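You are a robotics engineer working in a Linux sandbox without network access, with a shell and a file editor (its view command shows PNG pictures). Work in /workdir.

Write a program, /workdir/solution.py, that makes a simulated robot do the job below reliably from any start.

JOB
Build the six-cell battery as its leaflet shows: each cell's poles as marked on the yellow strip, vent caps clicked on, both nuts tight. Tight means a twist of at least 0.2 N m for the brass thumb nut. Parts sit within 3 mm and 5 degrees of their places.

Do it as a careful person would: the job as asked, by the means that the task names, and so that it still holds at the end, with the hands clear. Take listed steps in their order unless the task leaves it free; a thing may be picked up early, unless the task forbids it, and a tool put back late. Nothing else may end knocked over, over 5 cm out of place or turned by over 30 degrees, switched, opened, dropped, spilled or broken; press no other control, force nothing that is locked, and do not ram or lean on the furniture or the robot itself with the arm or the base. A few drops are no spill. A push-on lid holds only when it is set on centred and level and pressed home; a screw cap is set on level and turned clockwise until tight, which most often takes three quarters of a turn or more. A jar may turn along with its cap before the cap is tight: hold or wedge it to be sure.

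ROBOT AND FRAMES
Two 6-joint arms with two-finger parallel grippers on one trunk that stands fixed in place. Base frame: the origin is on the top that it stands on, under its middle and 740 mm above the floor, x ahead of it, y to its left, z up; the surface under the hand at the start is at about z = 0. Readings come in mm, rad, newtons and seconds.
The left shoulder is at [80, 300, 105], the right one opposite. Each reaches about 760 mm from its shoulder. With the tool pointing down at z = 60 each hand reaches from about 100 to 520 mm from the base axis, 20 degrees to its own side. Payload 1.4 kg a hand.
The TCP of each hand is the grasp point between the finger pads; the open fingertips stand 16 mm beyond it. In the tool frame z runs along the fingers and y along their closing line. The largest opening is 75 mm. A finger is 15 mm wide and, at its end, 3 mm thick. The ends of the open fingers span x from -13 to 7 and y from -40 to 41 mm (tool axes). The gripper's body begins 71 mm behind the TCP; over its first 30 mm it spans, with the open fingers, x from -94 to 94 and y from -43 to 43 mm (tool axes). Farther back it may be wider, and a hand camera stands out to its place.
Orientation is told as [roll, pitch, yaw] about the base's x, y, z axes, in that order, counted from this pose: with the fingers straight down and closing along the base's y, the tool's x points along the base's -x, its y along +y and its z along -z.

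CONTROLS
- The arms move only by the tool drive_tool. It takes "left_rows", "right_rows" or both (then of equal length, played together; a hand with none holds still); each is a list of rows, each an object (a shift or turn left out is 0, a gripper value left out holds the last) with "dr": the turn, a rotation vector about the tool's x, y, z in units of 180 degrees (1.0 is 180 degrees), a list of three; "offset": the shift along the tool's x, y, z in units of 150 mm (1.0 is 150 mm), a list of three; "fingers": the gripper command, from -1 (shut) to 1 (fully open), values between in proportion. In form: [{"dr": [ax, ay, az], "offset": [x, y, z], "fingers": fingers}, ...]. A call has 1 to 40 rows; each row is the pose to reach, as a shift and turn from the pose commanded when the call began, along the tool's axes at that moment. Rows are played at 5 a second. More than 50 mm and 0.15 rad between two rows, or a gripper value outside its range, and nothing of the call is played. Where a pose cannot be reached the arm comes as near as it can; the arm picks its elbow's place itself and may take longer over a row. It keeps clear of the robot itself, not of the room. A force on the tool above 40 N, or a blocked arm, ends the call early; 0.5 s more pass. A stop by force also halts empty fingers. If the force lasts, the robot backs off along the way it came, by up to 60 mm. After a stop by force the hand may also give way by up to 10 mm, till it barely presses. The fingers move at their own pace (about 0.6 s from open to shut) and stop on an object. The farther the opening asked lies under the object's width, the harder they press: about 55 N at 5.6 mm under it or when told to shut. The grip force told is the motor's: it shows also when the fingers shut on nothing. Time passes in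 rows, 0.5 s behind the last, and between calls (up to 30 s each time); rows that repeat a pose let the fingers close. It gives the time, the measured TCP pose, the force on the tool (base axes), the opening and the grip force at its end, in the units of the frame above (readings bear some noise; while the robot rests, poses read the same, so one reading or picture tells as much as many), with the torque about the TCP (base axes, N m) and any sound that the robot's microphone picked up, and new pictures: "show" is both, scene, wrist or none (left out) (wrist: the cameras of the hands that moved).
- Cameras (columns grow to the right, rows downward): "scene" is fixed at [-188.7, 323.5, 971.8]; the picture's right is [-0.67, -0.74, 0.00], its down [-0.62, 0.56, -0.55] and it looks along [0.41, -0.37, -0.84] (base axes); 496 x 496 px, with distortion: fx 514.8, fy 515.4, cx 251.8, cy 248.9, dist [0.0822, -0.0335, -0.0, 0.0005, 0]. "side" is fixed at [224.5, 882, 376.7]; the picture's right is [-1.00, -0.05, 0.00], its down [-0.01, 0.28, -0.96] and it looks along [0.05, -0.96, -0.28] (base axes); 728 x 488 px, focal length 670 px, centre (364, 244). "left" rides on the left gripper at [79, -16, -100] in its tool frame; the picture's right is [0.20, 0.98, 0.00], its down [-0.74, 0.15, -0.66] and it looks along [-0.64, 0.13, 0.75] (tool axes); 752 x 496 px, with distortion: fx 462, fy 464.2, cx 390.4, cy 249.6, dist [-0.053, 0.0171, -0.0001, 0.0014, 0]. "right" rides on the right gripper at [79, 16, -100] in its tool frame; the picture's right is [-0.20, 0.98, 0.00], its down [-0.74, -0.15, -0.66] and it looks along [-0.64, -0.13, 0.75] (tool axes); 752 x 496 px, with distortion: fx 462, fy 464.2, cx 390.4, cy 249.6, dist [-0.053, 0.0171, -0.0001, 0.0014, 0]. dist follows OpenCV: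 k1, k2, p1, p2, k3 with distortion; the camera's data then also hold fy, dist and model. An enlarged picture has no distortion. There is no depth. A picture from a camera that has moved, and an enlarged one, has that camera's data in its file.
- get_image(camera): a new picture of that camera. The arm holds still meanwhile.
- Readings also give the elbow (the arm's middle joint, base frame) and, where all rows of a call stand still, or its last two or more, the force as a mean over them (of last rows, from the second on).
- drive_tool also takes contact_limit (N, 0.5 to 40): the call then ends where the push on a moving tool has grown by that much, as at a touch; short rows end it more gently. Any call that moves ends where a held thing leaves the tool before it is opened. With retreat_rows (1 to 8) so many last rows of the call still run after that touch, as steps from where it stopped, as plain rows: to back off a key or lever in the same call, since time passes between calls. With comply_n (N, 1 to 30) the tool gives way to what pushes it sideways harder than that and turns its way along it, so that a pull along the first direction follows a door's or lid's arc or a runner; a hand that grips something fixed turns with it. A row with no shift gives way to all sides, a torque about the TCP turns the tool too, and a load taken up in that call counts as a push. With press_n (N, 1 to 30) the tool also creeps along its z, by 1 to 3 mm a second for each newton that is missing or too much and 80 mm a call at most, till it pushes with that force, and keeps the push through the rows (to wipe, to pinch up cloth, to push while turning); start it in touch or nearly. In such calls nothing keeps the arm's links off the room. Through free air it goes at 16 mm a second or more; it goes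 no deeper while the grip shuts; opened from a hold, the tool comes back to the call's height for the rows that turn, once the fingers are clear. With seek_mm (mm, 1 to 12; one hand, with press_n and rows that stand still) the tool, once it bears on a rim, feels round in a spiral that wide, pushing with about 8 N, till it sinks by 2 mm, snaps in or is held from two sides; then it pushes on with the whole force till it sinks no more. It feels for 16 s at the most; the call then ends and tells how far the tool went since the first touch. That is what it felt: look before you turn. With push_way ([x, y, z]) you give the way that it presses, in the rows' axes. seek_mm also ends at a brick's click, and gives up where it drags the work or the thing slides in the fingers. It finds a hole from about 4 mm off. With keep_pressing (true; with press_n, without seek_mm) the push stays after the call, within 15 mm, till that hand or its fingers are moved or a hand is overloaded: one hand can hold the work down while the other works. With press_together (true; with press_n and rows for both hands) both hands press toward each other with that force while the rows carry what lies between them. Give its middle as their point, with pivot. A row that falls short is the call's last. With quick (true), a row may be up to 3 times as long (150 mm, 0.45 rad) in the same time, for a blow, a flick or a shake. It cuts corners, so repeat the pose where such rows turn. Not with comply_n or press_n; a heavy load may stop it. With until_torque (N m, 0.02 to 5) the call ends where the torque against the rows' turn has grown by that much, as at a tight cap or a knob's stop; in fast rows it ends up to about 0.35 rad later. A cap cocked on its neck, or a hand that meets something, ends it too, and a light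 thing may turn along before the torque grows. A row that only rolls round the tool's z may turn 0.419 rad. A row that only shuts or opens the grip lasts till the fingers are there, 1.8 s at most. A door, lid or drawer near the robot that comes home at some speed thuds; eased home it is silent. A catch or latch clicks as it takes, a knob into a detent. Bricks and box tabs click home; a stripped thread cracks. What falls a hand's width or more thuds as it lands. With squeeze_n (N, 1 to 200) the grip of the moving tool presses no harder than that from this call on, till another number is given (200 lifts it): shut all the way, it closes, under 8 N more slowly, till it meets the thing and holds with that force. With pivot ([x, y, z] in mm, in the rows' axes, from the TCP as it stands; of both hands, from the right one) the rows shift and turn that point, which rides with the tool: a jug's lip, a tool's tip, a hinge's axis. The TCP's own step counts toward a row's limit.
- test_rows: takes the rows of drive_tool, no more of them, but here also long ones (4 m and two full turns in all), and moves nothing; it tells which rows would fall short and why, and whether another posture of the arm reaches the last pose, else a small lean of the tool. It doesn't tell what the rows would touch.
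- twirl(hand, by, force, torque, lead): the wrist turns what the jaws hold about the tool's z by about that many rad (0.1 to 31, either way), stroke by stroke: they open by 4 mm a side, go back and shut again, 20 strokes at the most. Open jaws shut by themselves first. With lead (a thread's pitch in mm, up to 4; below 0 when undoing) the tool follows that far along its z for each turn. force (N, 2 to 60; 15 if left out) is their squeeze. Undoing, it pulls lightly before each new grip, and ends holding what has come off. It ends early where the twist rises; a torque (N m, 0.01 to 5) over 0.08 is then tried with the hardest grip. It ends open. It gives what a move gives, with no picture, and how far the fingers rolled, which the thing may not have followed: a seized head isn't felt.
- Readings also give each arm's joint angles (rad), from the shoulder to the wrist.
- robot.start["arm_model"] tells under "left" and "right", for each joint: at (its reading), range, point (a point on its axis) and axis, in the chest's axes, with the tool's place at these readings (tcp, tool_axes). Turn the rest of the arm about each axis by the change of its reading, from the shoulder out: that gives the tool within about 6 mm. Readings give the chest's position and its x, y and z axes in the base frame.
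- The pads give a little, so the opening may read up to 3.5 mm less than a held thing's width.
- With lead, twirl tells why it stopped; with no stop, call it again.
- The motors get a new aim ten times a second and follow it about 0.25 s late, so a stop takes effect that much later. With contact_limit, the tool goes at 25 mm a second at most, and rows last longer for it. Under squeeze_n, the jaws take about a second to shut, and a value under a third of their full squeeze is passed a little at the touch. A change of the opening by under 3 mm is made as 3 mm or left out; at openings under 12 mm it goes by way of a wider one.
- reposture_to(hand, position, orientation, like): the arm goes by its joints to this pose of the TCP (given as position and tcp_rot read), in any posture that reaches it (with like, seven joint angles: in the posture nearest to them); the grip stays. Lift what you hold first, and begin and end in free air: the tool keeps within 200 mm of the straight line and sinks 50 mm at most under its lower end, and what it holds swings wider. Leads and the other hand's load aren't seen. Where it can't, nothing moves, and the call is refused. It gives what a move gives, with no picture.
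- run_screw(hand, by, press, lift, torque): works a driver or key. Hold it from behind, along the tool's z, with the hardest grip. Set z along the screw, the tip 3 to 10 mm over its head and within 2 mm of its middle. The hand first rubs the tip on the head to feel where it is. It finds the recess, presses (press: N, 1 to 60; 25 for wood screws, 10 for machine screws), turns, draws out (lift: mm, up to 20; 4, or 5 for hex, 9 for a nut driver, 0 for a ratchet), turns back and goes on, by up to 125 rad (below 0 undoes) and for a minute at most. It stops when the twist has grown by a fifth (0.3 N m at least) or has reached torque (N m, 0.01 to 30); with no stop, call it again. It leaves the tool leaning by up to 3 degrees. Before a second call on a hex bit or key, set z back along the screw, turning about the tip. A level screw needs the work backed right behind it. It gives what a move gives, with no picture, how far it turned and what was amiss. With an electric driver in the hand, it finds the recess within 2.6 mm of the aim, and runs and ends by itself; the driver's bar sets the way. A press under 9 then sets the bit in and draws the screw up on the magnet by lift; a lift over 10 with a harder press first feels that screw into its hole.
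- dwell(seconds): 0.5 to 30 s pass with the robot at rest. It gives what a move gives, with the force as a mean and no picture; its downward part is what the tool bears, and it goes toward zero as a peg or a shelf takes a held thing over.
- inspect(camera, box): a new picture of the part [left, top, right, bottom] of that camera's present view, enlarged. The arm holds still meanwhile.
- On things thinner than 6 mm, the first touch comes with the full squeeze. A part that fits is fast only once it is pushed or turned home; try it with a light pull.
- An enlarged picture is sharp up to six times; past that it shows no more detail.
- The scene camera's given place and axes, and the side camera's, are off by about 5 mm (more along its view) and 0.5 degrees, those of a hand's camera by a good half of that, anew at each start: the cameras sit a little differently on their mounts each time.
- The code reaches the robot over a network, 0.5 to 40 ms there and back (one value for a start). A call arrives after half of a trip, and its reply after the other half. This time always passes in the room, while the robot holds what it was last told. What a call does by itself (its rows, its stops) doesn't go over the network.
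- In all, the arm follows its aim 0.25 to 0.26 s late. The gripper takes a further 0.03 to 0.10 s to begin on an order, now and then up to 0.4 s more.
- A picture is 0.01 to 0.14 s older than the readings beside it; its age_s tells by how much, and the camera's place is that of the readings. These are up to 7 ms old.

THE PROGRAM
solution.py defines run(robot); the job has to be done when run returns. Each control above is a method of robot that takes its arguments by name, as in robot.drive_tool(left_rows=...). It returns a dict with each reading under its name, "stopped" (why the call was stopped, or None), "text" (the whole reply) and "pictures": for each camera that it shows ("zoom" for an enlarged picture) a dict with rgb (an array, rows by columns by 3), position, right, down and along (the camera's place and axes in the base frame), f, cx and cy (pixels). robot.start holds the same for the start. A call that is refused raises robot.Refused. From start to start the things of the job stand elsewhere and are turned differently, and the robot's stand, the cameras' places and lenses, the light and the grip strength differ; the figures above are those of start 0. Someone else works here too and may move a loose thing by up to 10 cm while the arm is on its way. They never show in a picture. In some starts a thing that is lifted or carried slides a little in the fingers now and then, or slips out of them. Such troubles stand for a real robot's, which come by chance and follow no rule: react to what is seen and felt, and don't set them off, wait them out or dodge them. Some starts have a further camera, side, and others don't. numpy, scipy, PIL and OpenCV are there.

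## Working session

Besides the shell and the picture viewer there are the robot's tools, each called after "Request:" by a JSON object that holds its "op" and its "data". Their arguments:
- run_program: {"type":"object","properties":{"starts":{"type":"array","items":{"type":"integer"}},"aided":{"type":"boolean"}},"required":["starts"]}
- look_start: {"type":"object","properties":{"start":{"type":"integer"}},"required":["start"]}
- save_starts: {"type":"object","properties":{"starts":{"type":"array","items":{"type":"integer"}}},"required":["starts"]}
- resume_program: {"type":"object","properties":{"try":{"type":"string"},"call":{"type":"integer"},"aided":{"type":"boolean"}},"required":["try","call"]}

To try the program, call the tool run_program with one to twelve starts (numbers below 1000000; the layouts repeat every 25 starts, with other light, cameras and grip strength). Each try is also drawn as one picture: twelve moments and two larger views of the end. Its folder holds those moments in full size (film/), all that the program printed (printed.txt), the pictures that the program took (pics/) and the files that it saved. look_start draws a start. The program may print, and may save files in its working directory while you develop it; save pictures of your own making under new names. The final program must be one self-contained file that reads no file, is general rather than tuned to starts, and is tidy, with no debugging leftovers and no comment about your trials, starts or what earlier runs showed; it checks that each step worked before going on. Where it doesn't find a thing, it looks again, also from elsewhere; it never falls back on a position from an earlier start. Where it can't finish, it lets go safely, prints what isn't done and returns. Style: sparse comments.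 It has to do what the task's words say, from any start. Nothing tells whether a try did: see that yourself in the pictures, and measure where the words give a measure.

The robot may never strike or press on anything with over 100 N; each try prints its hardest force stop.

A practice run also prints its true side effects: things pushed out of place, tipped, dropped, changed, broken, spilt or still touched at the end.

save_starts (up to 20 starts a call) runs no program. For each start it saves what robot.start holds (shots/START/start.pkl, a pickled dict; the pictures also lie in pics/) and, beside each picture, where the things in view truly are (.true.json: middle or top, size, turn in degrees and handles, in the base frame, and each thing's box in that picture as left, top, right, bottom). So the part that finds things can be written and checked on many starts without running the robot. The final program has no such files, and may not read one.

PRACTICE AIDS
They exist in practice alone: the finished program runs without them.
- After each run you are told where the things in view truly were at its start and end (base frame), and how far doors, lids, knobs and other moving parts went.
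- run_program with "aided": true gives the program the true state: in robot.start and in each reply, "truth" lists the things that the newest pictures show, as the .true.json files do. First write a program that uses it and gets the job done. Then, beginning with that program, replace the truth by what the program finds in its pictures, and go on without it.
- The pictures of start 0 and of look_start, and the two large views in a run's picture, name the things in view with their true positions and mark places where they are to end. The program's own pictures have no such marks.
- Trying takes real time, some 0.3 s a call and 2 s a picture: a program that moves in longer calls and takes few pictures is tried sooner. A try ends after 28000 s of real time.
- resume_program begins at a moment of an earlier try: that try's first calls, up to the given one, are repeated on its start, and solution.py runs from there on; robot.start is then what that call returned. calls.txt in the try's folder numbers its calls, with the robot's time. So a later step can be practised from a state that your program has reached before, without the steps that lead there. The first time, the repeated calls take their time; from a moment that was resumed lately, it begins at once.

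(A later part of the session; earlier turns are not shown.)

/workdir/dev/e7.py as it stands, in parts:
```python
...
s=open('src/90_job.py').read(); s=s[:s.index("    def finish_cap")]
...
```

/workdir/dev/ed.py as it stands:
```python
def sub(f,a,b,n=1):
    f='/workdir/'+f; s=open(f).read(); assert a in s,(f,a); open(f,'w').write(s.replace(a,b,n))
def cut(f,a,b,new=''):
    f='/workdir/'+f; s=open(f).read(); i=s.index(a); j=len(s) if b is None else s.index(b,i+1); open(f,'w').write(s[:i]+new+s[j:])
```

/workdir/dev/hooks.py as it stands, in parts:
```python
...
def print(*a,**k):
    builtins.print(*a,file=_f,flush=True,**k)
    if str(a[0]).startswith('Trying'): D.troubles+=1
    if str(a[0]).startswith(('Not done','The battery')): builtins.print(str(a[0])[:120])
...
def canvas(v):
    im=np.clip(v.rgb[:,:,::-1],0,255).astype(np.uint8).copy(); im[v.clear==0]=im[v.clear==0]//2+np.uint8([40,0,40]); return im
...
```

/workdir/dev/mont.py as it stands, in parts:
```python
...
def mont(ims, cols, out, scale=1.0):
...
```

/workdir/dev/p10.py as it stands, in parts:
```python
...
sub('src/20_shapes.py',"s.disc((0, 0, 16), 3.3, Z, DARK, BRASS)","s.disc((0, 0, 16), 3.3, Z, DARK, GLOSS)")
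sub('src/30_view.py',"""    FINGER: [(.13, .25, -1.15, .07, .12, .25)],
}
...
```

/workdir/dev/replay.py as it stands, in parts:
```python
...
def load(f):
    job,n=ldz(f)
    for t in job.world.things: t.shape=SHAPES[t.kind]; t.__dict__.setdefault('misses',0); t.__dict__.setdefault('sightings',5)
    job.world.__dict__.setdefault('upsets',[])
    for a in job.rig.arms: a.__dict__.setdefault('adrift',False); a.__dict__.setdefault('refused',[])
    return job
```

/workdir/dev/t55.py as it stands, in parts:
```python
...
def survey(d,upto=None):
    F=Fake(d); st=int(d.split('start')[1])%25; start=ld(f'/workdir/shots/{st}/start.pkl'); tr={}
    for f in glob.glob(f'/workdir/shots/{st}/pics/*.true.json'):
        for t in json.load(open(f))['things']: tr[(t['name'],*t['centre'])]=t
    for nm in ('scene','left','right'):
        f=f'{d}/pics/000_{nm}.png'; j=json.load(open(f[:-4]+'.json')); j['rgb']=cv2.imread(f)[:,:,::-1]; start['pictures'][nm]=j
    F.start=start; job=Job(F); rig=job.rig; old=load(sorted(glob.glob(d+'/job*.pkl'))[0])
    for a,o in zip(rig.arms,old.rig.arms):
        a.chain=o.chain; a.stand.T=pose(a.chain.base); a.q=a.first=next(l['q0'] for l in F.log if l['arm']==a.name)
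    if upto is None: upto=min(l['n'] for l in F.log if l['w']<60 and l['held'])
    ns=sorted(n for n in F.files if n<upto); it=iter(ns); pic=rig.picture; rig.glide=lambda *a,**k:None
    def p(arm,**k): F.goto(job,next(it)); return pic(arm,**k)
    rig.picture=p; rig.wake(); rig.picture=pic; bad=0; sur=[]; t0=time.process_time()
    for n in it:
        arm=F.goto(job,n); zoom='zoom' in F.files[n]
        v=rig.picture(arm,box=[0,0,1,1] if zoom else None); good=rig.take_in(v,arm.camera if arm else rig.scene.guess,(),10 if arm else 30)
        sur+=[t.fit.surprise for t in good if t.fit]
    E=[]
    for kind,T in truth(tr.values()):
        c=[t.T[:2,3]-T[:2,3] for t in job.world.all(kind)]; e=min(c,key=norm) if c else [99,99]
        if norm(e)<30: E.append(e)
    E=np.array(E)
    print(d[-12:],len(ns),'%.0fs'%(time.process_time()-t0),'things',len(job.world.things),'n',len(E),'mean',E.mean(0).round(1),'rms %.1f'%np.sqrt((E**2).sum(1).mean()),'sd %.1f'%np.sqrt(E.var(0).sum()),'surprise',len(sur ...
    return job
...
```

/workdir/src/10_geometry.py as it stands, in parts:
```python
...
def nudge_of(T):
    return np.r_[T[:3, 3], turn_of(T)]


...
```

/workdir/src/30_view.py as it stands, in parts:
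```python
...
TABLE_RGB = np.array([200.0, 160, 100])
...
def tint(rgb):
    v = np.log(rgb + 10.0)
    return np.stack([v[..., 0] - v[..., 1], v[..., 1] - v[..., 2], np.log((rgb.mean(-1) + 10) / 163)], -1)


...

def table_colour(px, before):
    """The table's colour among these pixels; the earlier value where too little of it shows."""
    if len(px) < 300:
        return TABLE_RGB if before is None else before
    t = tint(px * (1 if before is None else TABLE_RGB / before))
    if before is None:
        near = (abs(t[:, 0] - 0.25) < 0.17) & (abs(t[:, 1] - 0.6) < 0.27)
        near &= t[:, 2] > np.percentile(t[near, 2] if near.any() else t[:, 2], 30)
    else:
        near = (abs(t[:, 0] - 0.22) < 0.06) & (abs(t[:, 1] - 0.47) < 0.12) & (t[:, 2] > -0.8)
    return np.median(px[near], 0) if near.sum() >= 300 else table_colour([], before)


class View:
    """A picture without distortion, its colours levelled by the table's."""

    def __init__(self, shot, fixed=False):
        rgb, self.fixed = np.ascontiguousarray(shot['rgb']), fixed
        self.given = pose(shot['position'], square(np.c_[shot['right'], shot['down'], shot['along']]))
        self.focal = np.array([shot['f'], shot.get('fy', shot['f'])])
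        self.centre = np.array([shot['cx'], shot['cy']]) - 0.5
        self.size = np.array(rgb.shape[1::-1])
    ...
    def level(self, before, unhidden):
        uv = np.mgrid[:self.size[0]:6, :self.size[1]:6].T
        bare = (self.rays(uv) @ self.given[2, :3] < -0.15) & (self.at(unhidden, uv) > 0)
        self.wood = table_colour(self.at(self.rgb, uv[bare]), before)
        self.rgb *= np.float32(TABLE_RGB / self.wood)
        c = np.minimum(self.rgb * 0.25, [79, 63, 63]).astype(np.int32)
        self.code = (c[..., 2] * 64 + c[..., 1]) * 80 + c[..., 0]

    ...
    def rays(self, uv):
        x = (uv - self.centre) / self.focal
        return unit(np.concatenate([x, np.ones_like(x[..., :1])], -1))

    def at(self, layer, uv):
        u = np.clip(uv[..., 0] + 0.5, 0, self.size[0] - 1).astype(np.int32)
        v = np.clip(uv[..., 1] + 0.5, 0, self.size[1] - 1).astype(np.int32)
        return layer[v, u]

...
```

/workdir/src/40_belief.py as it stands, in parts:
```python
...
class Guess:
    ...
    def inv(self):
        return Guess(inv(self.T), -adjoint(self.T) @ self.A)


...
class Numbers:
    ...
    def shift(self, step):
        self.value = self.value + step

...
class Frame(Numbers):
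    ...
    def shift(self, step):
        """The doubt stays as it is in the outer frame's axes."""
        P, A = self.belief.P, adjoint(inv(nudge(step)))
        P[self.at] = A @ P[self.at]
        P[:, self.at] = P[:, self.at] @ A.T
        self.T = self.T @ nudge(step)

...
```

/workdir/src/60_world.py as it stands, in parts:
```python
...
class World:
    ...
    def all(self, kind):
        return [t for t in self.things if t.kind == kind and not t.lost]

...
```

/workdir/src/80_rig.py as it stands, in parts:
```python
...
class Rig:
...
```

View /workdir/dev/m1.png

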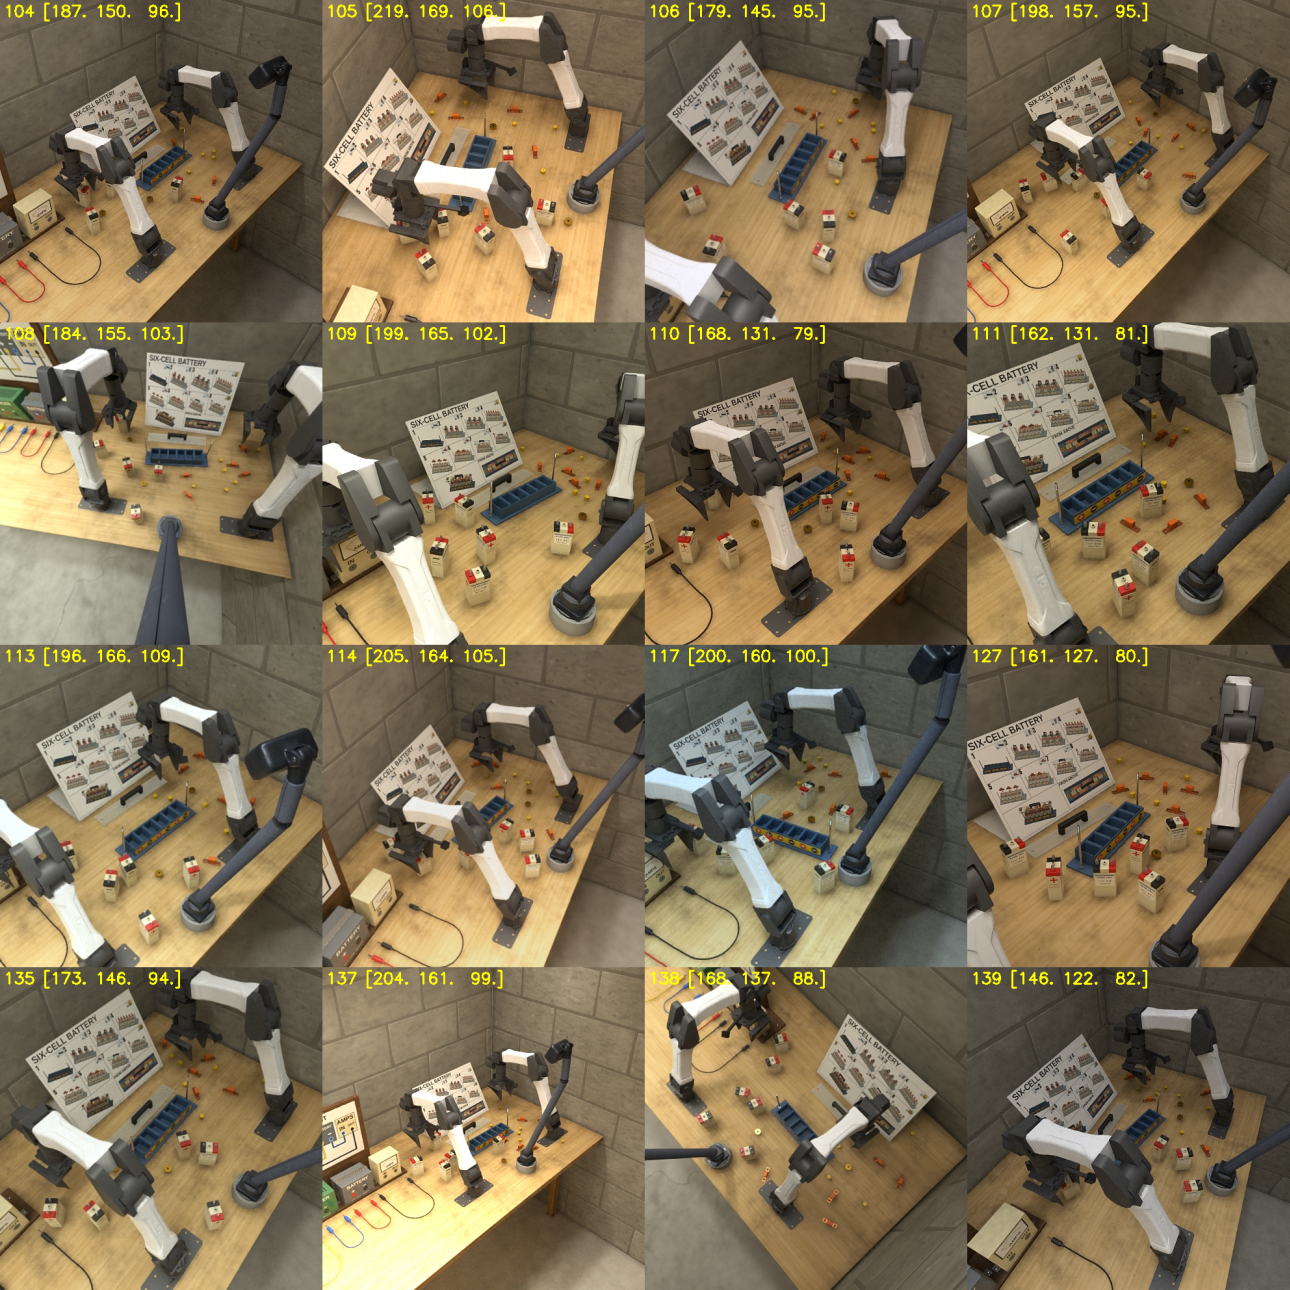

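```bash
cd /workdir/dev; pkill -f t55.py; cat > p12.py <<'E'
from ed import *
cut('src/30_view.py',"def table_colour","class View",'''def table_colour(px, before):
    """The table's colour among these pixels; the earlier value where too little of it shows."""
    t = tint(px * (TABLE_RGB / before))
    near = (abs(t[:, 0] - 0.22) < 0.06) & (abs(t[:, 1] - 0.47) < 0.12) & (t[:, 2] > -0.8)
    return np.median(px[near], 0) if near.sum() >= 300 else before


''')
cut('src/30_view.py',"        bare = (self.rays(uv)","        self.rgb *=",'''        rays, eye = self.rays(uv) @ self.given[:3, :3].T, self.given[:3, 3]
        bare = (rays[..., 2] < -0.15) & (self.at(unhidden, uv) > 0)
        px = self.at(self.rgb, uv[bare])
        if before is None:
            # Between the arms, the warmest pixels are the table's.
            amid = px[(abs((eye - rays[bare] * eye[2] / rays[bare][:, 2:])[:, :2] - (260, 0)) < (290, 440)).all(1)]
            warmth = tint(amid)[:, :2].sum(1)
            before = np.median(amid[warmth >= np.percentile(warmth, 65)], 0) if len(amid) else TABLE_RGB
        self.wood = table_colour(px, before)
''')
E
python3 p12.py; export OMP_NUM_THREADS=1; cat > t56.py <<'E'
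from replay import *
ims=[]
for d in sorted(glob.glob('/workdir/runs/03[246]_*'))+sorted(glob.glob('/workdir/shots/*')):
    o=d[-12:]
    for nm in ('scene','left','right'):
        f=f'{d}/pics/000_{nm}.png'; j=json.load(open(f[:-4]+'.json')); j['rgb']=cv2.imread(f)[:,:,::-1]; v=View(j); v.level(None,v.clear); o+=str(v.wood.round())
        if 'runs' in d or nm!='scene': ims.append(cv2.resize(canvas(v),(160,130)))
    print(o)
mont(ims,9,'/workdir/dev/m1.png',.9)
E
python3 t56.py | head -16
```

```text
032_start104[161. 128.  80.][143. 103.  67.][124.  94.  56.]
032_start105[204. 156.  95.][139. 109.  68.][138. 112.  73.]
032_start106[164. 133.  86.][180. 147.  94.][129.  98.  59.]
032_start107[158. 123.  73.][149. 114.  66.][118.  93.  53.]
034_start108[164. 137.  90.][186. 150.  97.][122.  96.  61.]
034_start109[188. 155.  94.][163. 130.  78.][153. 118.  68.]
034_start110[147. 112.  67.][137. 109.  64.][80. 60. 34.]
034_start111[153. 123.  75.][165. 131.  78.][113.  88.  51.]
034_start113[180. 152.  99.][162. 131.  80.][147. 114.  70.]
034_start114[173. 137.  85.][185. 147.  92.][138. 104.  63.]
036_start117[152. 141. 100.][182. 143.  90.][131. 102.  64.]
036_start127[154. 122.  75.][184. 144.  88.][150. 117.  75.]
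036_start135[159. 132.  84.][155. 123.  74.][110.  80.  45.]
036_start137[199. 157.  95.][185. 144.  87.][111.  90.  54.]
036_start138[147. 118.  75.][180. 142.  88.][125.  99.  60.]
036_start139[134. 111.  74.][153. 127.  85.][78. 60. 38.]
```

View /workdir/dev/m1.png

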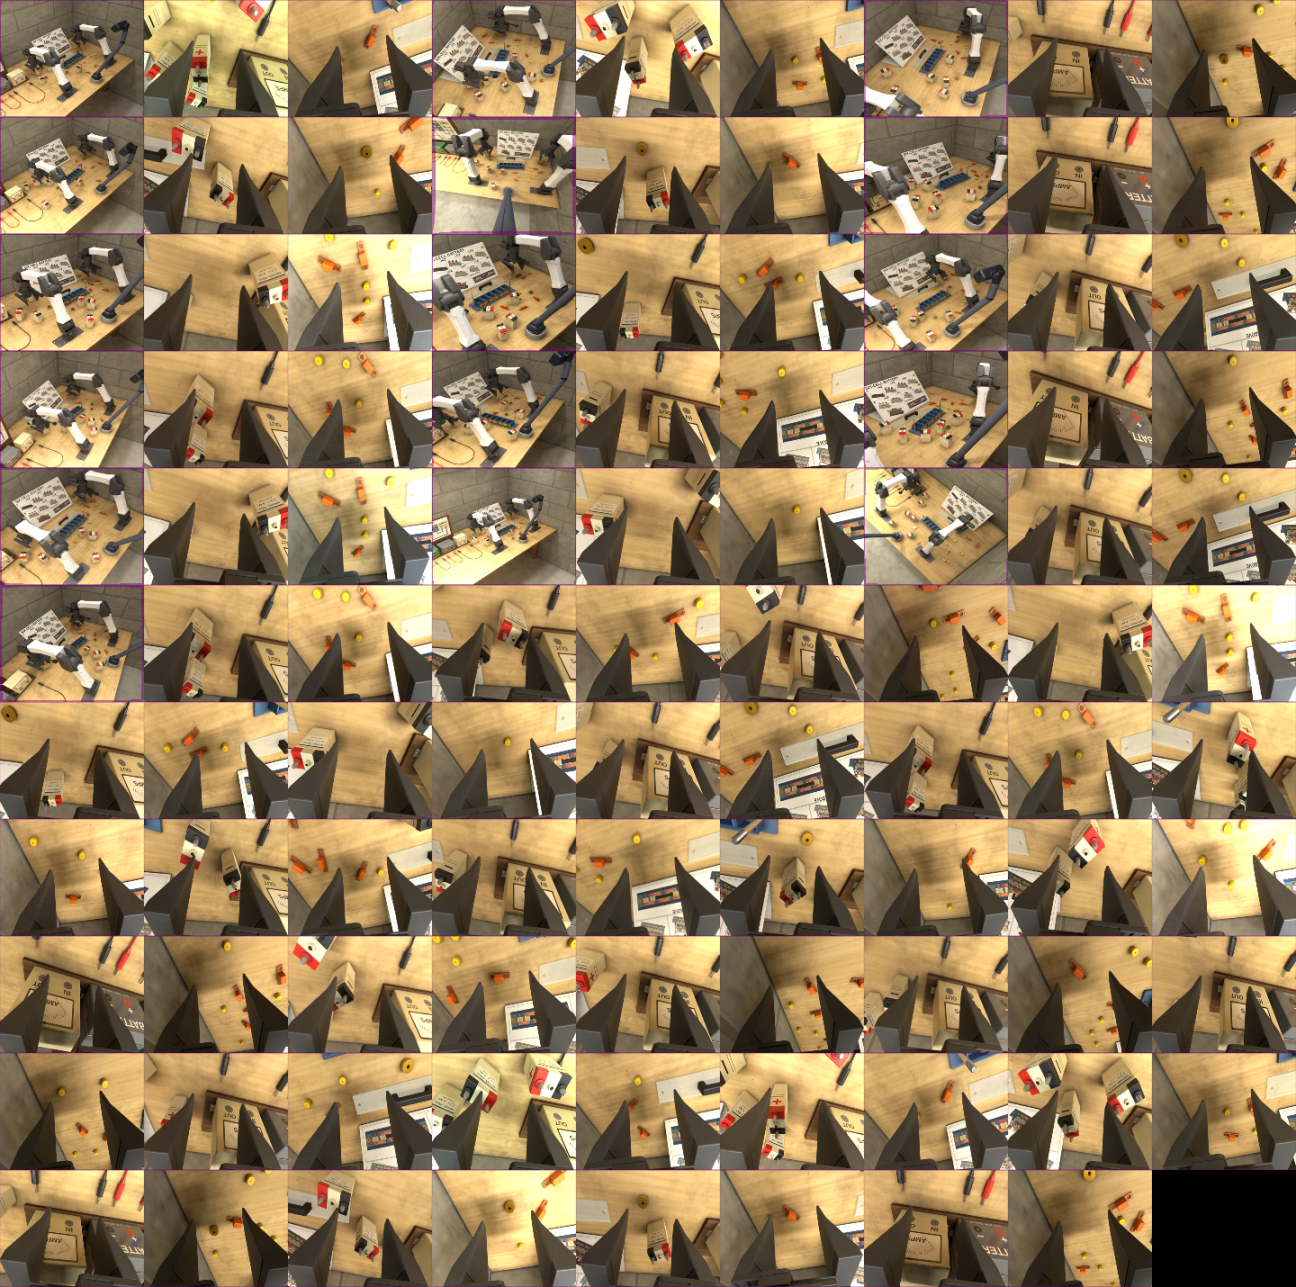

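```bash
cd /workdir/dev; python3 - <<'E'
from ed import *
cut('src/30_view.py',"            # Between the arms","        self.wood = table_colour",'''            # Between the arms, the commonest warm colour is the table's.
            amid = px[(abs((eye - rays[bare] * eye[2] / rays[bare][:, 2:])[:, :2] - (260, 0)) < (290, 440)).all(1)]
            t = tint(amid := amid[::1 + len(amid) // 600] if len(amid) > 20 else px[::20])
            warm = t[:, 0] + t[:, 1] >= np.percentile(t[:, 0] + t[:, 1], 75) - 0.12
            alike = (abs(t[warm, None] - t[warm]) < (0.03, 0.06, 0.5)).all(-1)
            before = table_colour(px, np.median(amid[warm][alike[alike.sum(1).argmax()]], 0))
''')
E
export OMP_NUM_THREADS=1; python3 t56.py > o2.txt; head -16 o2.txt;  cat >> t55.py <<'E'
E
sed -i "s/if upto is None: upto=min(l\['n'\] for l in F.log if l\['w'\]<60 and l\['held'\])/if upto is None: upto=min(60,min(l['n'] for l in F.log if l['w']<60 and l['held']))/" t55.py; (timeout 500 python3 t55.py ../runs/036_start1{17,27,35} ../runs/034*  > o1.txt 2>&1 &) ; timeout 500 python3 t55.py ../runs/036_start13[789] ../runs/032*; sleep 30; cat o1.txt
```

```text
032_start104[170. 136.  86.][160. 127.  81.][125.  95.  56.]
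032_start105[204. 157.  96.][164. 133.  83.][139. 113.  74.]
032_start106[164. 132.  86.][178. 146.  94.][127.  97.  59.]
032_start107[175. 139.  83.][154. 119.  70.][128. 100.  58.]
034_start108[169. 141.  93.][186. 150.  97.][137. 108.  69.]
034_start109[187. 154.  94.][163. 130.  78.][153. 117.  68.]
034_start110[154. 119.  71.][137. 109.  64.][113.  88.  53.]
034_start111[154. 124.  76.][166. 132.  79.][115.  90.  52.]
034_start113[180. 153.  99.][163. 132.  81.][147. 115.  71.]
034_start114[177. 140.  87.][185. 147.  92.][147. 113.  70.]
036_start117[153. 142. 102.][182. 143.  91.][131. 103.  64.]
036_start127[154. 122.  75.][185. 145.  89.][149. 115.  73.]
036_start135[159. 133.  84.][155. 123.  74.][127. 100.  62.]
036_start137[201. 158.  96.][183. 144.  87.][112.  90.  55.]
036_start138[147. 118.  75.][181. 143.  89.][127. 100.  61.]
036_start139[134. 111.  75.][153. 127.  85.][93. 73. 47.]
036_start137 23 15s things 21 n 15 mean [1.2 1. ] rms 1.8 sd 0.9 surprise 111 [0.6 1.9] [array([12.,  3., -4.]), array([-7., -0.,  0.])] [  4.  -1.  -1. -29. -29. -49.]
036_start138 27 16s things 22 n 16 mean [ 1.7 -2.7] rms 3.9 sd 2.3 surprise 137 [1.2 8.6] [array([ 1., -0.,  1.]), array([ 4., -5., -0.])] [ -7.  16.   8.   7.  49. -46.]
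036_start139 31 18s things 22 n 16 mean [ 1.8 -1.4] rms 2.8 sd 1.6 surprise 232 [0.9 8. ] [array([13., -2., -0.]), array([19., -4., -1.])] [  2.  12.   1.  76.  -8. -70.]
032_start104 22 18s things 21 n 15 mean [0.6 0. ] rms 1.1 sd 0.9 surprise 114 [0.5 1.9] [array([ 5.,  1., -2.]), array([ 7., -5., -2.])] [ -2.  -0.   3.  27.  25. -86.]
032_start105 22 16s things 22 n 16 mean [ 0.2 -0.4] rms 0.8 sd 0.6 surprise 148 [0.5 1.9] [array([-17.,  -0.,   1.]), array([ 2., -3., -1.])] [ -2.   2.   5.   3.  28. -15.]
032_start106 19 15s things 16 n 13 mean [2.4 3. ] rms 4.0 sd 1.1 surprise 97 [0.7 2.7] [array([18.,  2., -2.]), array([-4.,  3., -0.])] [  3.   3.   1. -25.  11.  17.]
032_start107 21 12s things 21 n 16 mean [1.8 1.6] rms 2.8 sd 1.4 surprise 112 [0.5 2.8] [array([ 5.,  4., -1.]), array([-12.,   0.,   0.])] [ -6.   7.   3. -53.  16.  16.]
036_start117 31 21s things 20 n 14 mean [ 0.5 -1. ] rms 1.5 sd 1.0 surprise 162 [0.4 1.7] [array([10.,  1.,  0.]), array([-13.,  -3.,  -0.])] [  1.  -1.  -4. -48.   5. -61.]
036_start127 18 16s things 22 n 16 mean [-2.5 -2.8] rms 4.3 sd 2.1 surprise 138 [0.4 3.6] [array([-13.,   2.,  -3.]), array([ 2., -2., -3.])] [ -6.   0.   5.  19.  31. -12.]
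036_start135 20 16s things 22 n 16 mean [ 1.6 -0.4] rms 2.1 sd 1.3 surprise 139 [0.7 2.6] [array([-13.,   4.,   1.]), array([10., -2., -1.])] [  4.   5.   2.  40. -17. -18.]
034_start108 26 14s things 22 n 16 mean [ 0.8 -1.2] rms 1.6 sd 0.8 surprise 149 [0.5 2.7] [array([-3., -6.,  0.]), array([-7., -1., -0.])] [  2.  13.   3. -32.  -0.  14.]
034_start109 34 22s things 20 n 14 mean [-1.3 -3.4] rms 3.7 sd 0.8 surprise 238 [0.4 2.2] [array([ 9., -3., -0.]), array([ 2., -3., -1.])] [  9.  12.  -1.  17. -36. -10.]
```

View /workdir/dev/m1.png

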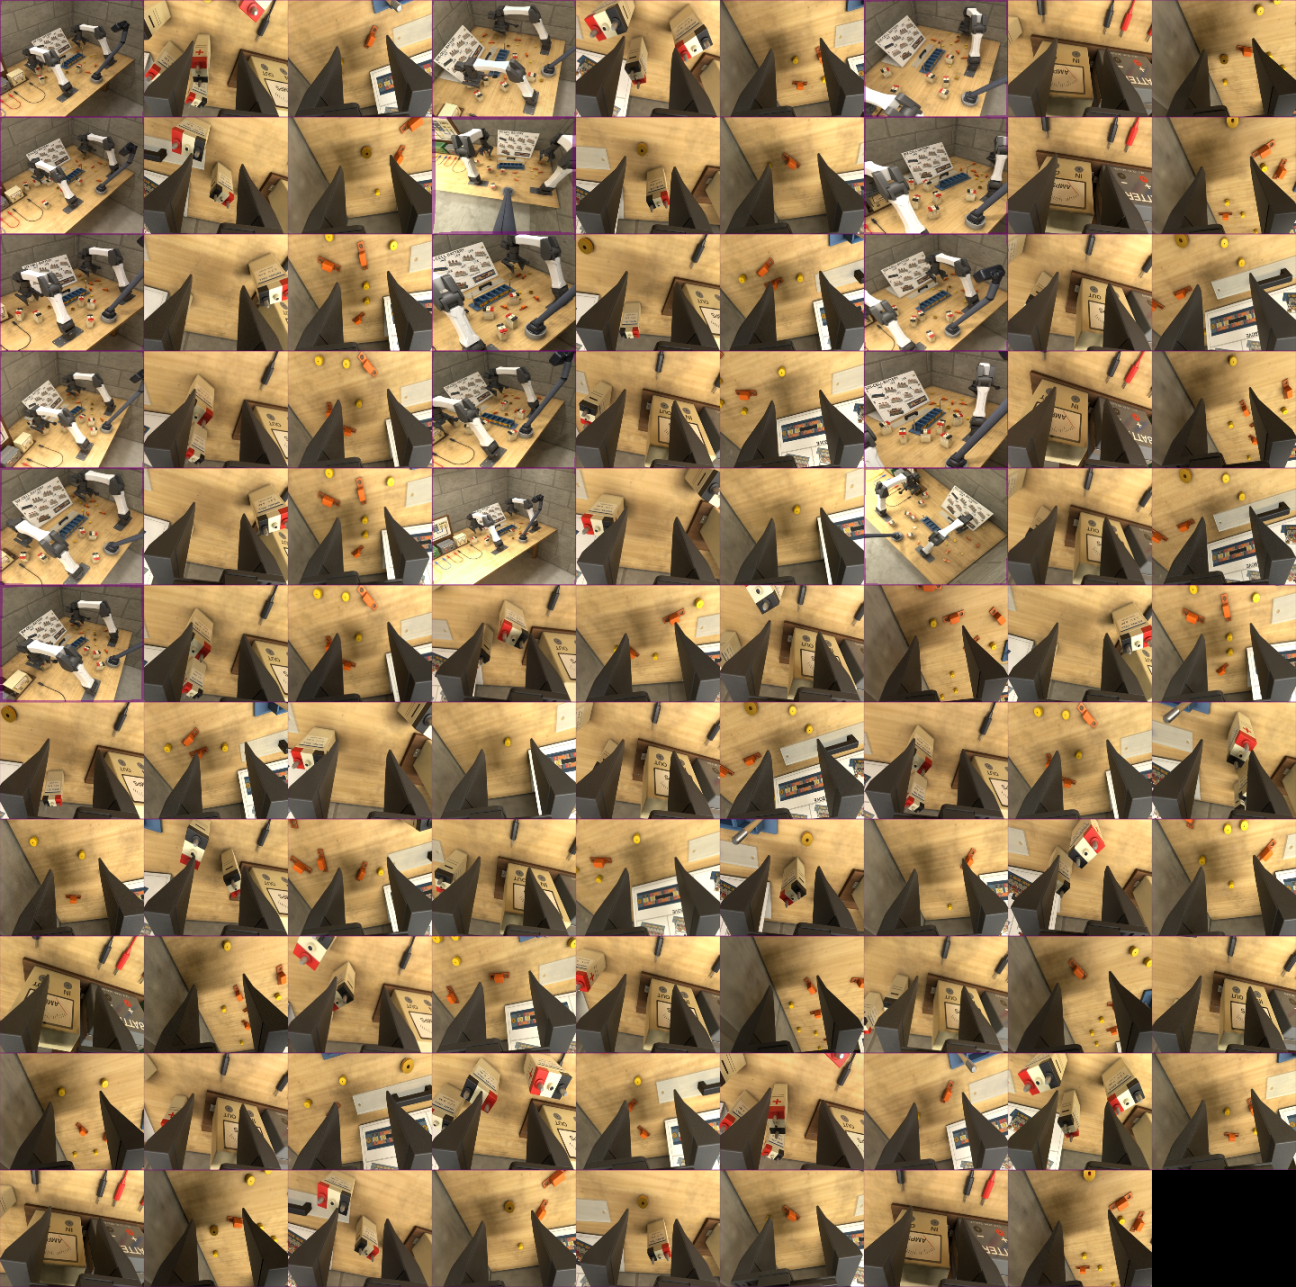

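```bash
cd /workdir/dev; cat o1.txt | tail -5; cat > t57.py <<'E'
import t55
from t55 import *
old=World.accept
def acc(s,t,f):
    old(s,t,f); print('%s %.2f/%.0f n%d'%(t.kind[:3],f.score,f.surprise,f.count)+('!!'+str(f.shift[:3].round(1)) if f.surprise>6 else ''),end='; ')
World.accept=acc
ot=Rig.take_in
def ti(s,v,*a):
    print('\n',s.robot.n,os.path.basename(s.robot.files[s.robot.n])[4:-4],end=': '); r=ot(s,v,*a); print('| scene',(nudge_of(inv(s.frames['scene'].given)@s.scene.T)*(1,1,1,57,57,57)).round(1),end=''); return r
Rig.take_in=ti
survey(sys.argv[1])
E
export OMP_NUM_THREADS=1; python3 t57.py ../runs/036_start138 | cut -c1-330;  python3 t57.py ../runs/036_start139 | cut -c1-330 | head -20
```

```text
036_start117 31 21s things 20 n 14 mean [ 0.5 -1. ] rms 1.5 sd 1.0 surprise 162 [0.4 1.7] [array([10.,  1.,  0.]), array([-13.,  -3.,  -0.])] [  1.  -1.  -4. -48.   5. -61.]
036_start127 18 16s things 22 n 16 mean [-2.5 -2.8] rms 4.3 sd 2.1 surprise 138 [0.4 3.6] [array([-13.,   2.,  -3.]), array([ 2., -2., -3.])] [ -6.   0.   5.  19.  31. -12.]
036_start135 20 16s things 22 n 16 mean [ 1.6 -0.4] rms 2.1 sd 1.3 surprise 139 [0.7 2.6] [array([-13.,   4.,   1.]), array([10., -2., -1.])] [  4.   5.   2.  40. -17. -18.]
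034_start108 26 14s things 22 n 16 mean [ 0.8 -1.2] rms 1.6 sd 0.8 surprise 149 [0.5 2.7] [array([-3., -6.,  0.]), array([-7., -1., -0.])] [  2.  13.   3. -32.  -0.  14.]
034_start109 34 22s things 20 n 14 mean [-1.3 -3.4] rms 3.7 sd 0.8 surprise 238 [0.4 2.2] [array([ 9., -3., -0.]), array([ 2., -3., -1.])] [  9.  12.  -1.  17. -36. -10.]

 11 scene: lea 0.86/7 n222!![ 19.3   5.  -18.3]; car 0.65/7 n260!![-43.6   0.7   4.3]; cov 0.96/1 n260; lin 0.82/0 n230; lin 0.94/1 n204; lin 0.91/1 n219; | scene [ -0.1  -1.4 -12.6   0.8   0.1  -0.1]
 12 zoom: cel 0.77/1 n159; cel 0.82/2 n212; cel 0.87/1 n212; | scene [  0.3  -2.4 -14.    0.4  -0.1   0. ]
 13 zoom: car 0.68/2 n260; cov 0.86/5 n260; lin 0.89/0 n230; lea 0.76/2 n61; cap 0.71/1 n60; cap 0.75/0 n30; nut 0.79/1 n75; | scene [  0.6  -2.4 -10.2   0.3  -0.2   0.1]
 14 zoom: lin 0.44/0 n219; lin 0.67/1 n219; | scene [  0.5  -2.7 -10.7   0.2  -0.2   0.1]
 15 zoom: car 0.71/1 n260; cel 0.68/1 n223; cel 0.68/0 n212; cel 0.65/0 n212; cel 0.76/3 n198; | scene [  1.   -2.7 -10.8   0.2  -0.4   0.2]
 16 zoom: cov 0.83/0 n63; lin 0.81/0 n230; nut 0.91/0 n24; lea 0.88/0 n35; lin 0.91/0 n232; cap 0.83/1 n60; | scene [  1.   -2.8 -10.9   0.2  -0.4   0.2]
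 17 zoom: cel 0.76/0 n212; cel 0.83/0 n212; lea 0.97/7 n50!![ 1.7 -4.1 -2.1]; | scene [  1.   -2.9 -11.8   0.2  -0.4   0.2]
 18 zoom: cel 0.67/0 n212; cel 0.75/0 n171; | scene [  1.1  -3.  -11.9   0.2  -0.4   0.2]
 19 zoom: cel 0.84/0 n178; cel 0.85/0 n111; | scene [  1.   -3.  -11.9   0.2  -0.4   0.2]
 20 zoom: lin 0.68/0 n209; lin 0.49/0 n176; | scene [  1.   -3.1 -12.1   0.1  -0.4   0.2]
 21 zoom: car 0.69/0 n260; cov 0.86/1 n225; cel 0.73/0 n192; cel 0.59/0 n112; cel 0.69/0 n57; nut 0.82/1 n76; cap 0.69/0 n60; cap 0.67/0 n60; | scene [  1.1  -3.2 -11.5   0.1  -0.4   0.2]
 22 zoom: lin 0.92/0 n232; nut 0.76/0 n21; | scene [  1.1  -3.2 -11.5   0.1  -0.4   0.2]
 23 zoom: cov 0.81/1 n125; cap 0.83/0 n60; lea 0.82/1 n135; | scene [  1.2  -3.1 -11.3   0.1  -0.4   0.2]
 25 left: car 0.81/1 n260; cel 0.73/7 n212!![-3.5  0.7  1.7]; cel 0.74/7 n161!![-0.7 -2.1  0.5]; cov 0.84/8 n132!![-2.1  0.7  1.8]; cel 0.47/2 n64; lin 0.77/2 n232; lin 0.73/1 n232; lin 0.87/1 n197; lin 0.63/0 n99; nut 0.88/1 n90; lin 0.76/0 n206; cap 0.85/0 n60; cap 0.84/1 n60; | scene [  1.3  -1.9 -11.8   0.1  -0.4   0.3]
 27 left: car 0.81/3 n260; cel 0.60/4 n120; cel 0.72/9 n205!![-0.9 -1.2  1.1]; cel 0.65/3 n182; cov 0.78/3 n223; cel 0.70/1 n208; lin 0.72/1 n121; lin 0.68/2 n232; lin 0.78/0 n196; lin 0.70/0 n128; nut 0.92/0 n84; | scene [  3.   -0.7 -12.2   0.1  -0.4   0.1]
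 29 left: car 0.87/8 n260!![-4.2  2.1 -1.9]; cov 0.78/12 n225!![ 1.2 -1.4  3.2]; cel 0.80/9 n219!![ 1.9 -1.4  0.6]; cel 0.71/1 n212; cel 0.87/2 n91; cel 0.74/1 n62; lin 0.81/2 n233; lin 0.66/1 n210; nut 0.46/6 n63!![-7.  10.7  7.4]; cap 0.81/1 n48; | scene [  1.9  -1.  -12.2   0.1  -0.4   0.1]
 32 right: car 0.79/2 n260; cel 0.67/14 n186!![1.6 1.2 3.8]; cel 0.84/5 n216; cel 0.66/3 n194; cel 0.68/3 n153; lin 0.83/3 n222; nut 0.84/2 n75; cap 0.82/0 n60; | scene [  2.   -0.4 -12.2   0.1  -0.4   0.1]
 34 right: car 0.80/13 n238!![ -5.5   3.4 -12.4]; cov 0.89/18 n102!![1.5 2.5 1. ]; lin 0.73/5 n158; lin 0.84/3 n228; lin 0.81/0 n188; cap 0.82/3 n60; cap 0.65/6 n60; cap 0.70/1 n42; nut 0.87/1 n25; | scene [ -3.3   0.8 -11.4   0.1  -0.3   0.4]
 36 right: car 0.78/3 n247; cel 0.68/24 n209!![1.9 0.9 3. ]; cel 0.82/6 n193!![1.  1.1 1.5]; cel 0.79/2 n121; cel 0.60/4 n79; cel 0.69/1 n138; nut 0.72/0 n69; | scene [ -3.5   0.7 -11.6   0.1  -0.3   0.4]
 38 right: car 0.81/2 n175; cel 0.72/15 n196!![-1.6  0.8  1.6]; cov 0.79/22 n107!![ 2.  -0.7  3.5]; cel 0.75/3 n211; cel 0.68/1 n173; cel 0.57/1 n61; nut 0.83/1 n42; | scene [ -3.3   0.5 -11.3   0.1  -0.3   0.4]
 40 right: car 0.81/4 n187; cel 0.76/8 n196!![-1.1  0.4  1. ]; cov 0.76/18 n111!![ 1.4 -0.7  3.4]; cel 0.78/2 n211; cel 0.68/1 n178; cel 0.66/0 n88; nut 0.80/1 n44; | scene [ -3.7   0.5 -11.1   0.1  -0.3   0.4]
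 42 right: car 0.80/2 n178; cel 0.77/9 n196!![-1.   0.7  0.9]; cov 0.81/17 n78!![ 1.  -0.5  3.2]; cel 0.76/2 n211; cel 0.66/0 n176; cel 0.65/1 n96; nut 0.80/1 n42; | scene [ -3.5   0.6 -11.    0.1  -0.3   0.4]
 44 right: car 0.82/6 n114!![-1.5  0.7 -1.6]; cel 0.74/17 n164!![-1.1  0.5  1.4]; cel 0.74/2 n53; cel 0.76/7 n195!![ 0.7 -0.6  1.1]; cel 0.64/1 n165; cov 0.82/9 n49!![ 0.6 -0.3  1.7]; nut 0.82/1 n23; | scene [ -3.4   0.9 -10.9   0.1  -0.3   0.4]036_start138 27 17s things 22 n 16 mean [ 1.7 -2.7] rms 3.9 sd 2.3 surprise 137 [1.2 

 11 scene: lea 0.91/2 n222; car 0.73/8 n260!![44.1  1.6  3. ]; cel 0.69/1 n212; cel 0.65/1 n189; cel 0.71/0 n212; cel 0.63/0 n173; cov 0.91/0 n260; lin 0.81/0 n220; | scene [ 0.2  1.3  6.3 -0.2 -0.1  0.2]
 12 zoom: car 0.90/2 n260; cov 0.91/1 n186; cel 0.74/0 n171; cel 0.81/1 n54; lin 0.89/1 n73; lea 0.98/2 n31; lin 0.93/1 n232; lin 0.82/0 n229; lin 0.78/2 n230; cap 0.86/0 n60; cap 0.86/0 n60; cap 0.88/0 n60; cap 0.86/0 n60; cap 0.84/0 n45; nut 0.88/0 n80; nut 0.92/0 n85; | scene [ 0.   1.6  7.2 -0.3 -0.   0.1]
 13 zoom: cov 0.91/1 n256; car 0.88/1 n161; cel 0.88/1 n212; cel 0.85/0 n212; lea 0.91/2 n97; | scene [-0.1  1.5  7.3 -0.3  0.   0. ]
 14 zoom: cel 0.85/0 n212; cel 0.88/1 n141; | scene [-0.1  1.2  7.  -0.4  0.   0. ]
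 15 zoom: car 0.83/1 n91; cel 0.73/0 n138; cel 0.75/0 n163; lin 0.87/0 n220; nut 0.86/0 n80; nut 0.91/0 n85; cap 0.88/0 n60; cap 0.86/0 n60; cap 0.84/0 n60; lin 0.83/0 n219; cap 0.86/0 n60; | scene [-0.1  1.4  7.3 -0.4  0.   0. ]
 16 zoom: cel 0.77/0 n68; lin 0.91/0 n69; | scene [-0.1  1.3  7.2 -0.4  0.   0. ]
 17 zoom: cov 0.88/0 n43; lin 0.76/0 n230; lin 0.78/0 n212; lin 0.91/0 n121; cap 0.88/0 n60; lea 0.98/2 n74; | scene [-0.1  1.3  7.  -0.4  0.   0. ]
 19 left: car 0.85/4 n260; cov 0.90/10 n144!![3.2 0.4 2.1]; cel 0.66/20 n176!![ 1.  -4.1  2.1]; lin 0.93/1 n187; lin 0.81/0 n203; lin 0.74/0 n212; cap 0.83/0 n60; cap 0.84/0 n59; cap 0.99/0 n22; | scene [-11.4   2.8   6.4  -0.3   0.7   0.8]
 21 left: car 0.83/1 n260; cel 0.88/8 n176!![ 0.3 -1.   2.3]; cel 0.70/7 n148!![-0.8  0.8  0.8]; cov 0.89/3 n99; lin 0.91/1 n216; lin 0.87/1 n232; nut 0.91/0 n89; lin 0.75/1 n212; nut 0.82/0 n93; cap 0.82/0 n60; | scene [-15.4   3.1   6.5  -0.3   0.9   1. ]
 23 left: car 0.74/1 n126; cel 0.73/5 n178; lin 0.66/1 n194; lin 0.82/3 n230; lin 0.90/0 n223; lin 0.76/0 n206; nut 0.86/1 n75; nut 0.90/0 n76; cap 0.73/1 n60; cap 0.84/0 n60; | scene [-12.6   4.8   5.1  -0.3   0.8   0.9]
 26 right: car 0.60/7 n260!![32.8  4.4 13.7]; cov 0.86/10 n150!![ 2.  -0.3  1.8]; cel 0.51/2 n124; cel 0.57/4 n59; nut 0.75/16 n74!![-1.1  2.7  1.8]; cap 0.73/23 n60!![-1.4  2.6  0.9]; cel 0.62/15 n123!![ 0.7 -1.6  0.6]; cel 0.63/1 n154; | scene [-7.8  4.9  5.3 -0.3  0.3  0.3]
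 28 right: car 0.71/3 n214; cov 0.89/16 n69!![3.2 0.9 2.2]; lin 0.79/10 n204!![ 3.2 -2.8 -0.4]; lin 0.63/9 n119!![-0.6  1.9  2. ]; lin 0.70/0 n221; nut 0.57/10 n75!![-1.6  0.4  1.9]; nut 0.44/1 n74; cap 0.54/2 n60; cap 0.81/1 n60; cap 0.72/1 n60; | scene [-9.8  4.7  4.3 -0.4  0.4  0.5]
 30 right: car 0.75/7 n260!![0.9 0.9 2. ]; cov 0.84/15 n251!![2.8 0.8 1.6]; lin 0.89/8 n218!![0.2 1.8 0.5]; lin 0.81/1 n231; lin 0.82/0 n199; cap 0.75/1 n60; cap 0.81/0 n60; cap 0.79/1 n60; | scene [-9.2  3.9  4.6 -0.4  0.4  0.4]
 32 right: nut 0.66/1 n51; lin 0.69/4 n207; nut 0.68/1 n75; lin 0.84/1 n99; cap 0.78/2 n60; cap 0.76/3 n60; cap 0.80/4 n60; cap 0.77/2 n60; | scene [-9.3  4.1  4.4 -0.4  0.4  0.4]
 34 right: car 0.73/6 n143; lin 0.67/6 n203; lin 0.60/4 n202; nut 0.77/4 n75; cap 0.83/1 n60; nut 0.76/4 n40; cap 0.88/2 n60; cap 0.74/1 n60; cap 0.73/18 n60!![-0.8  0.3  2.7]; lin 0.90/0 n39; | scene [-8.7  3.5  4.9 -0.4  0.4  0.5]
 36 right: car 0.73/2 n160; lin 0.77/3 n227; lin 0.71/2 n222; nut 0.81/1 n60; cap 0.50/3 n41; cap 0.86/1 n60; cap 0.80/1 n50; cap 0.77/2 n60; lin 0.81/1 n82; cap 0.84/1 n60; | scene [-8.7  3.6  4.8 -0.4  0.4  0.5]
 37 zoom: car 0.92/4 n260; cov 0.93/2 n260; cel 0.76/0 n60; lin 0.93/0 n232; lin 0.78/0 n230; lin 0.77/0 n229; cap 0.83/0 n46; cap 0.88/0 n60; lea 0.93/5 n63; | scene [-8.6  3.7  5.  -0.4  0.4  0.5]
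 38 zoom: cel 0.87/0 n212; cel 0.82/0 n212; lea 0.95/1 n52; | scene [-8.8  3.7  5.  -0.4  0.4  0.5]
 39 zoom: cel 0.82/0 n84; lin 0.88/0 n187; cel 0.76/0 n110; lin 0.78/0 n130; nut 0.92/0 n81; nut 0.94/0 n84; cap 0.86/1 n60; cap 0.86/1 n50; cap 0.86/0 n60; cap 0.88/0 n60; | scene [-8.9  3.9  5.  -0.4  0.4  0.5]
```

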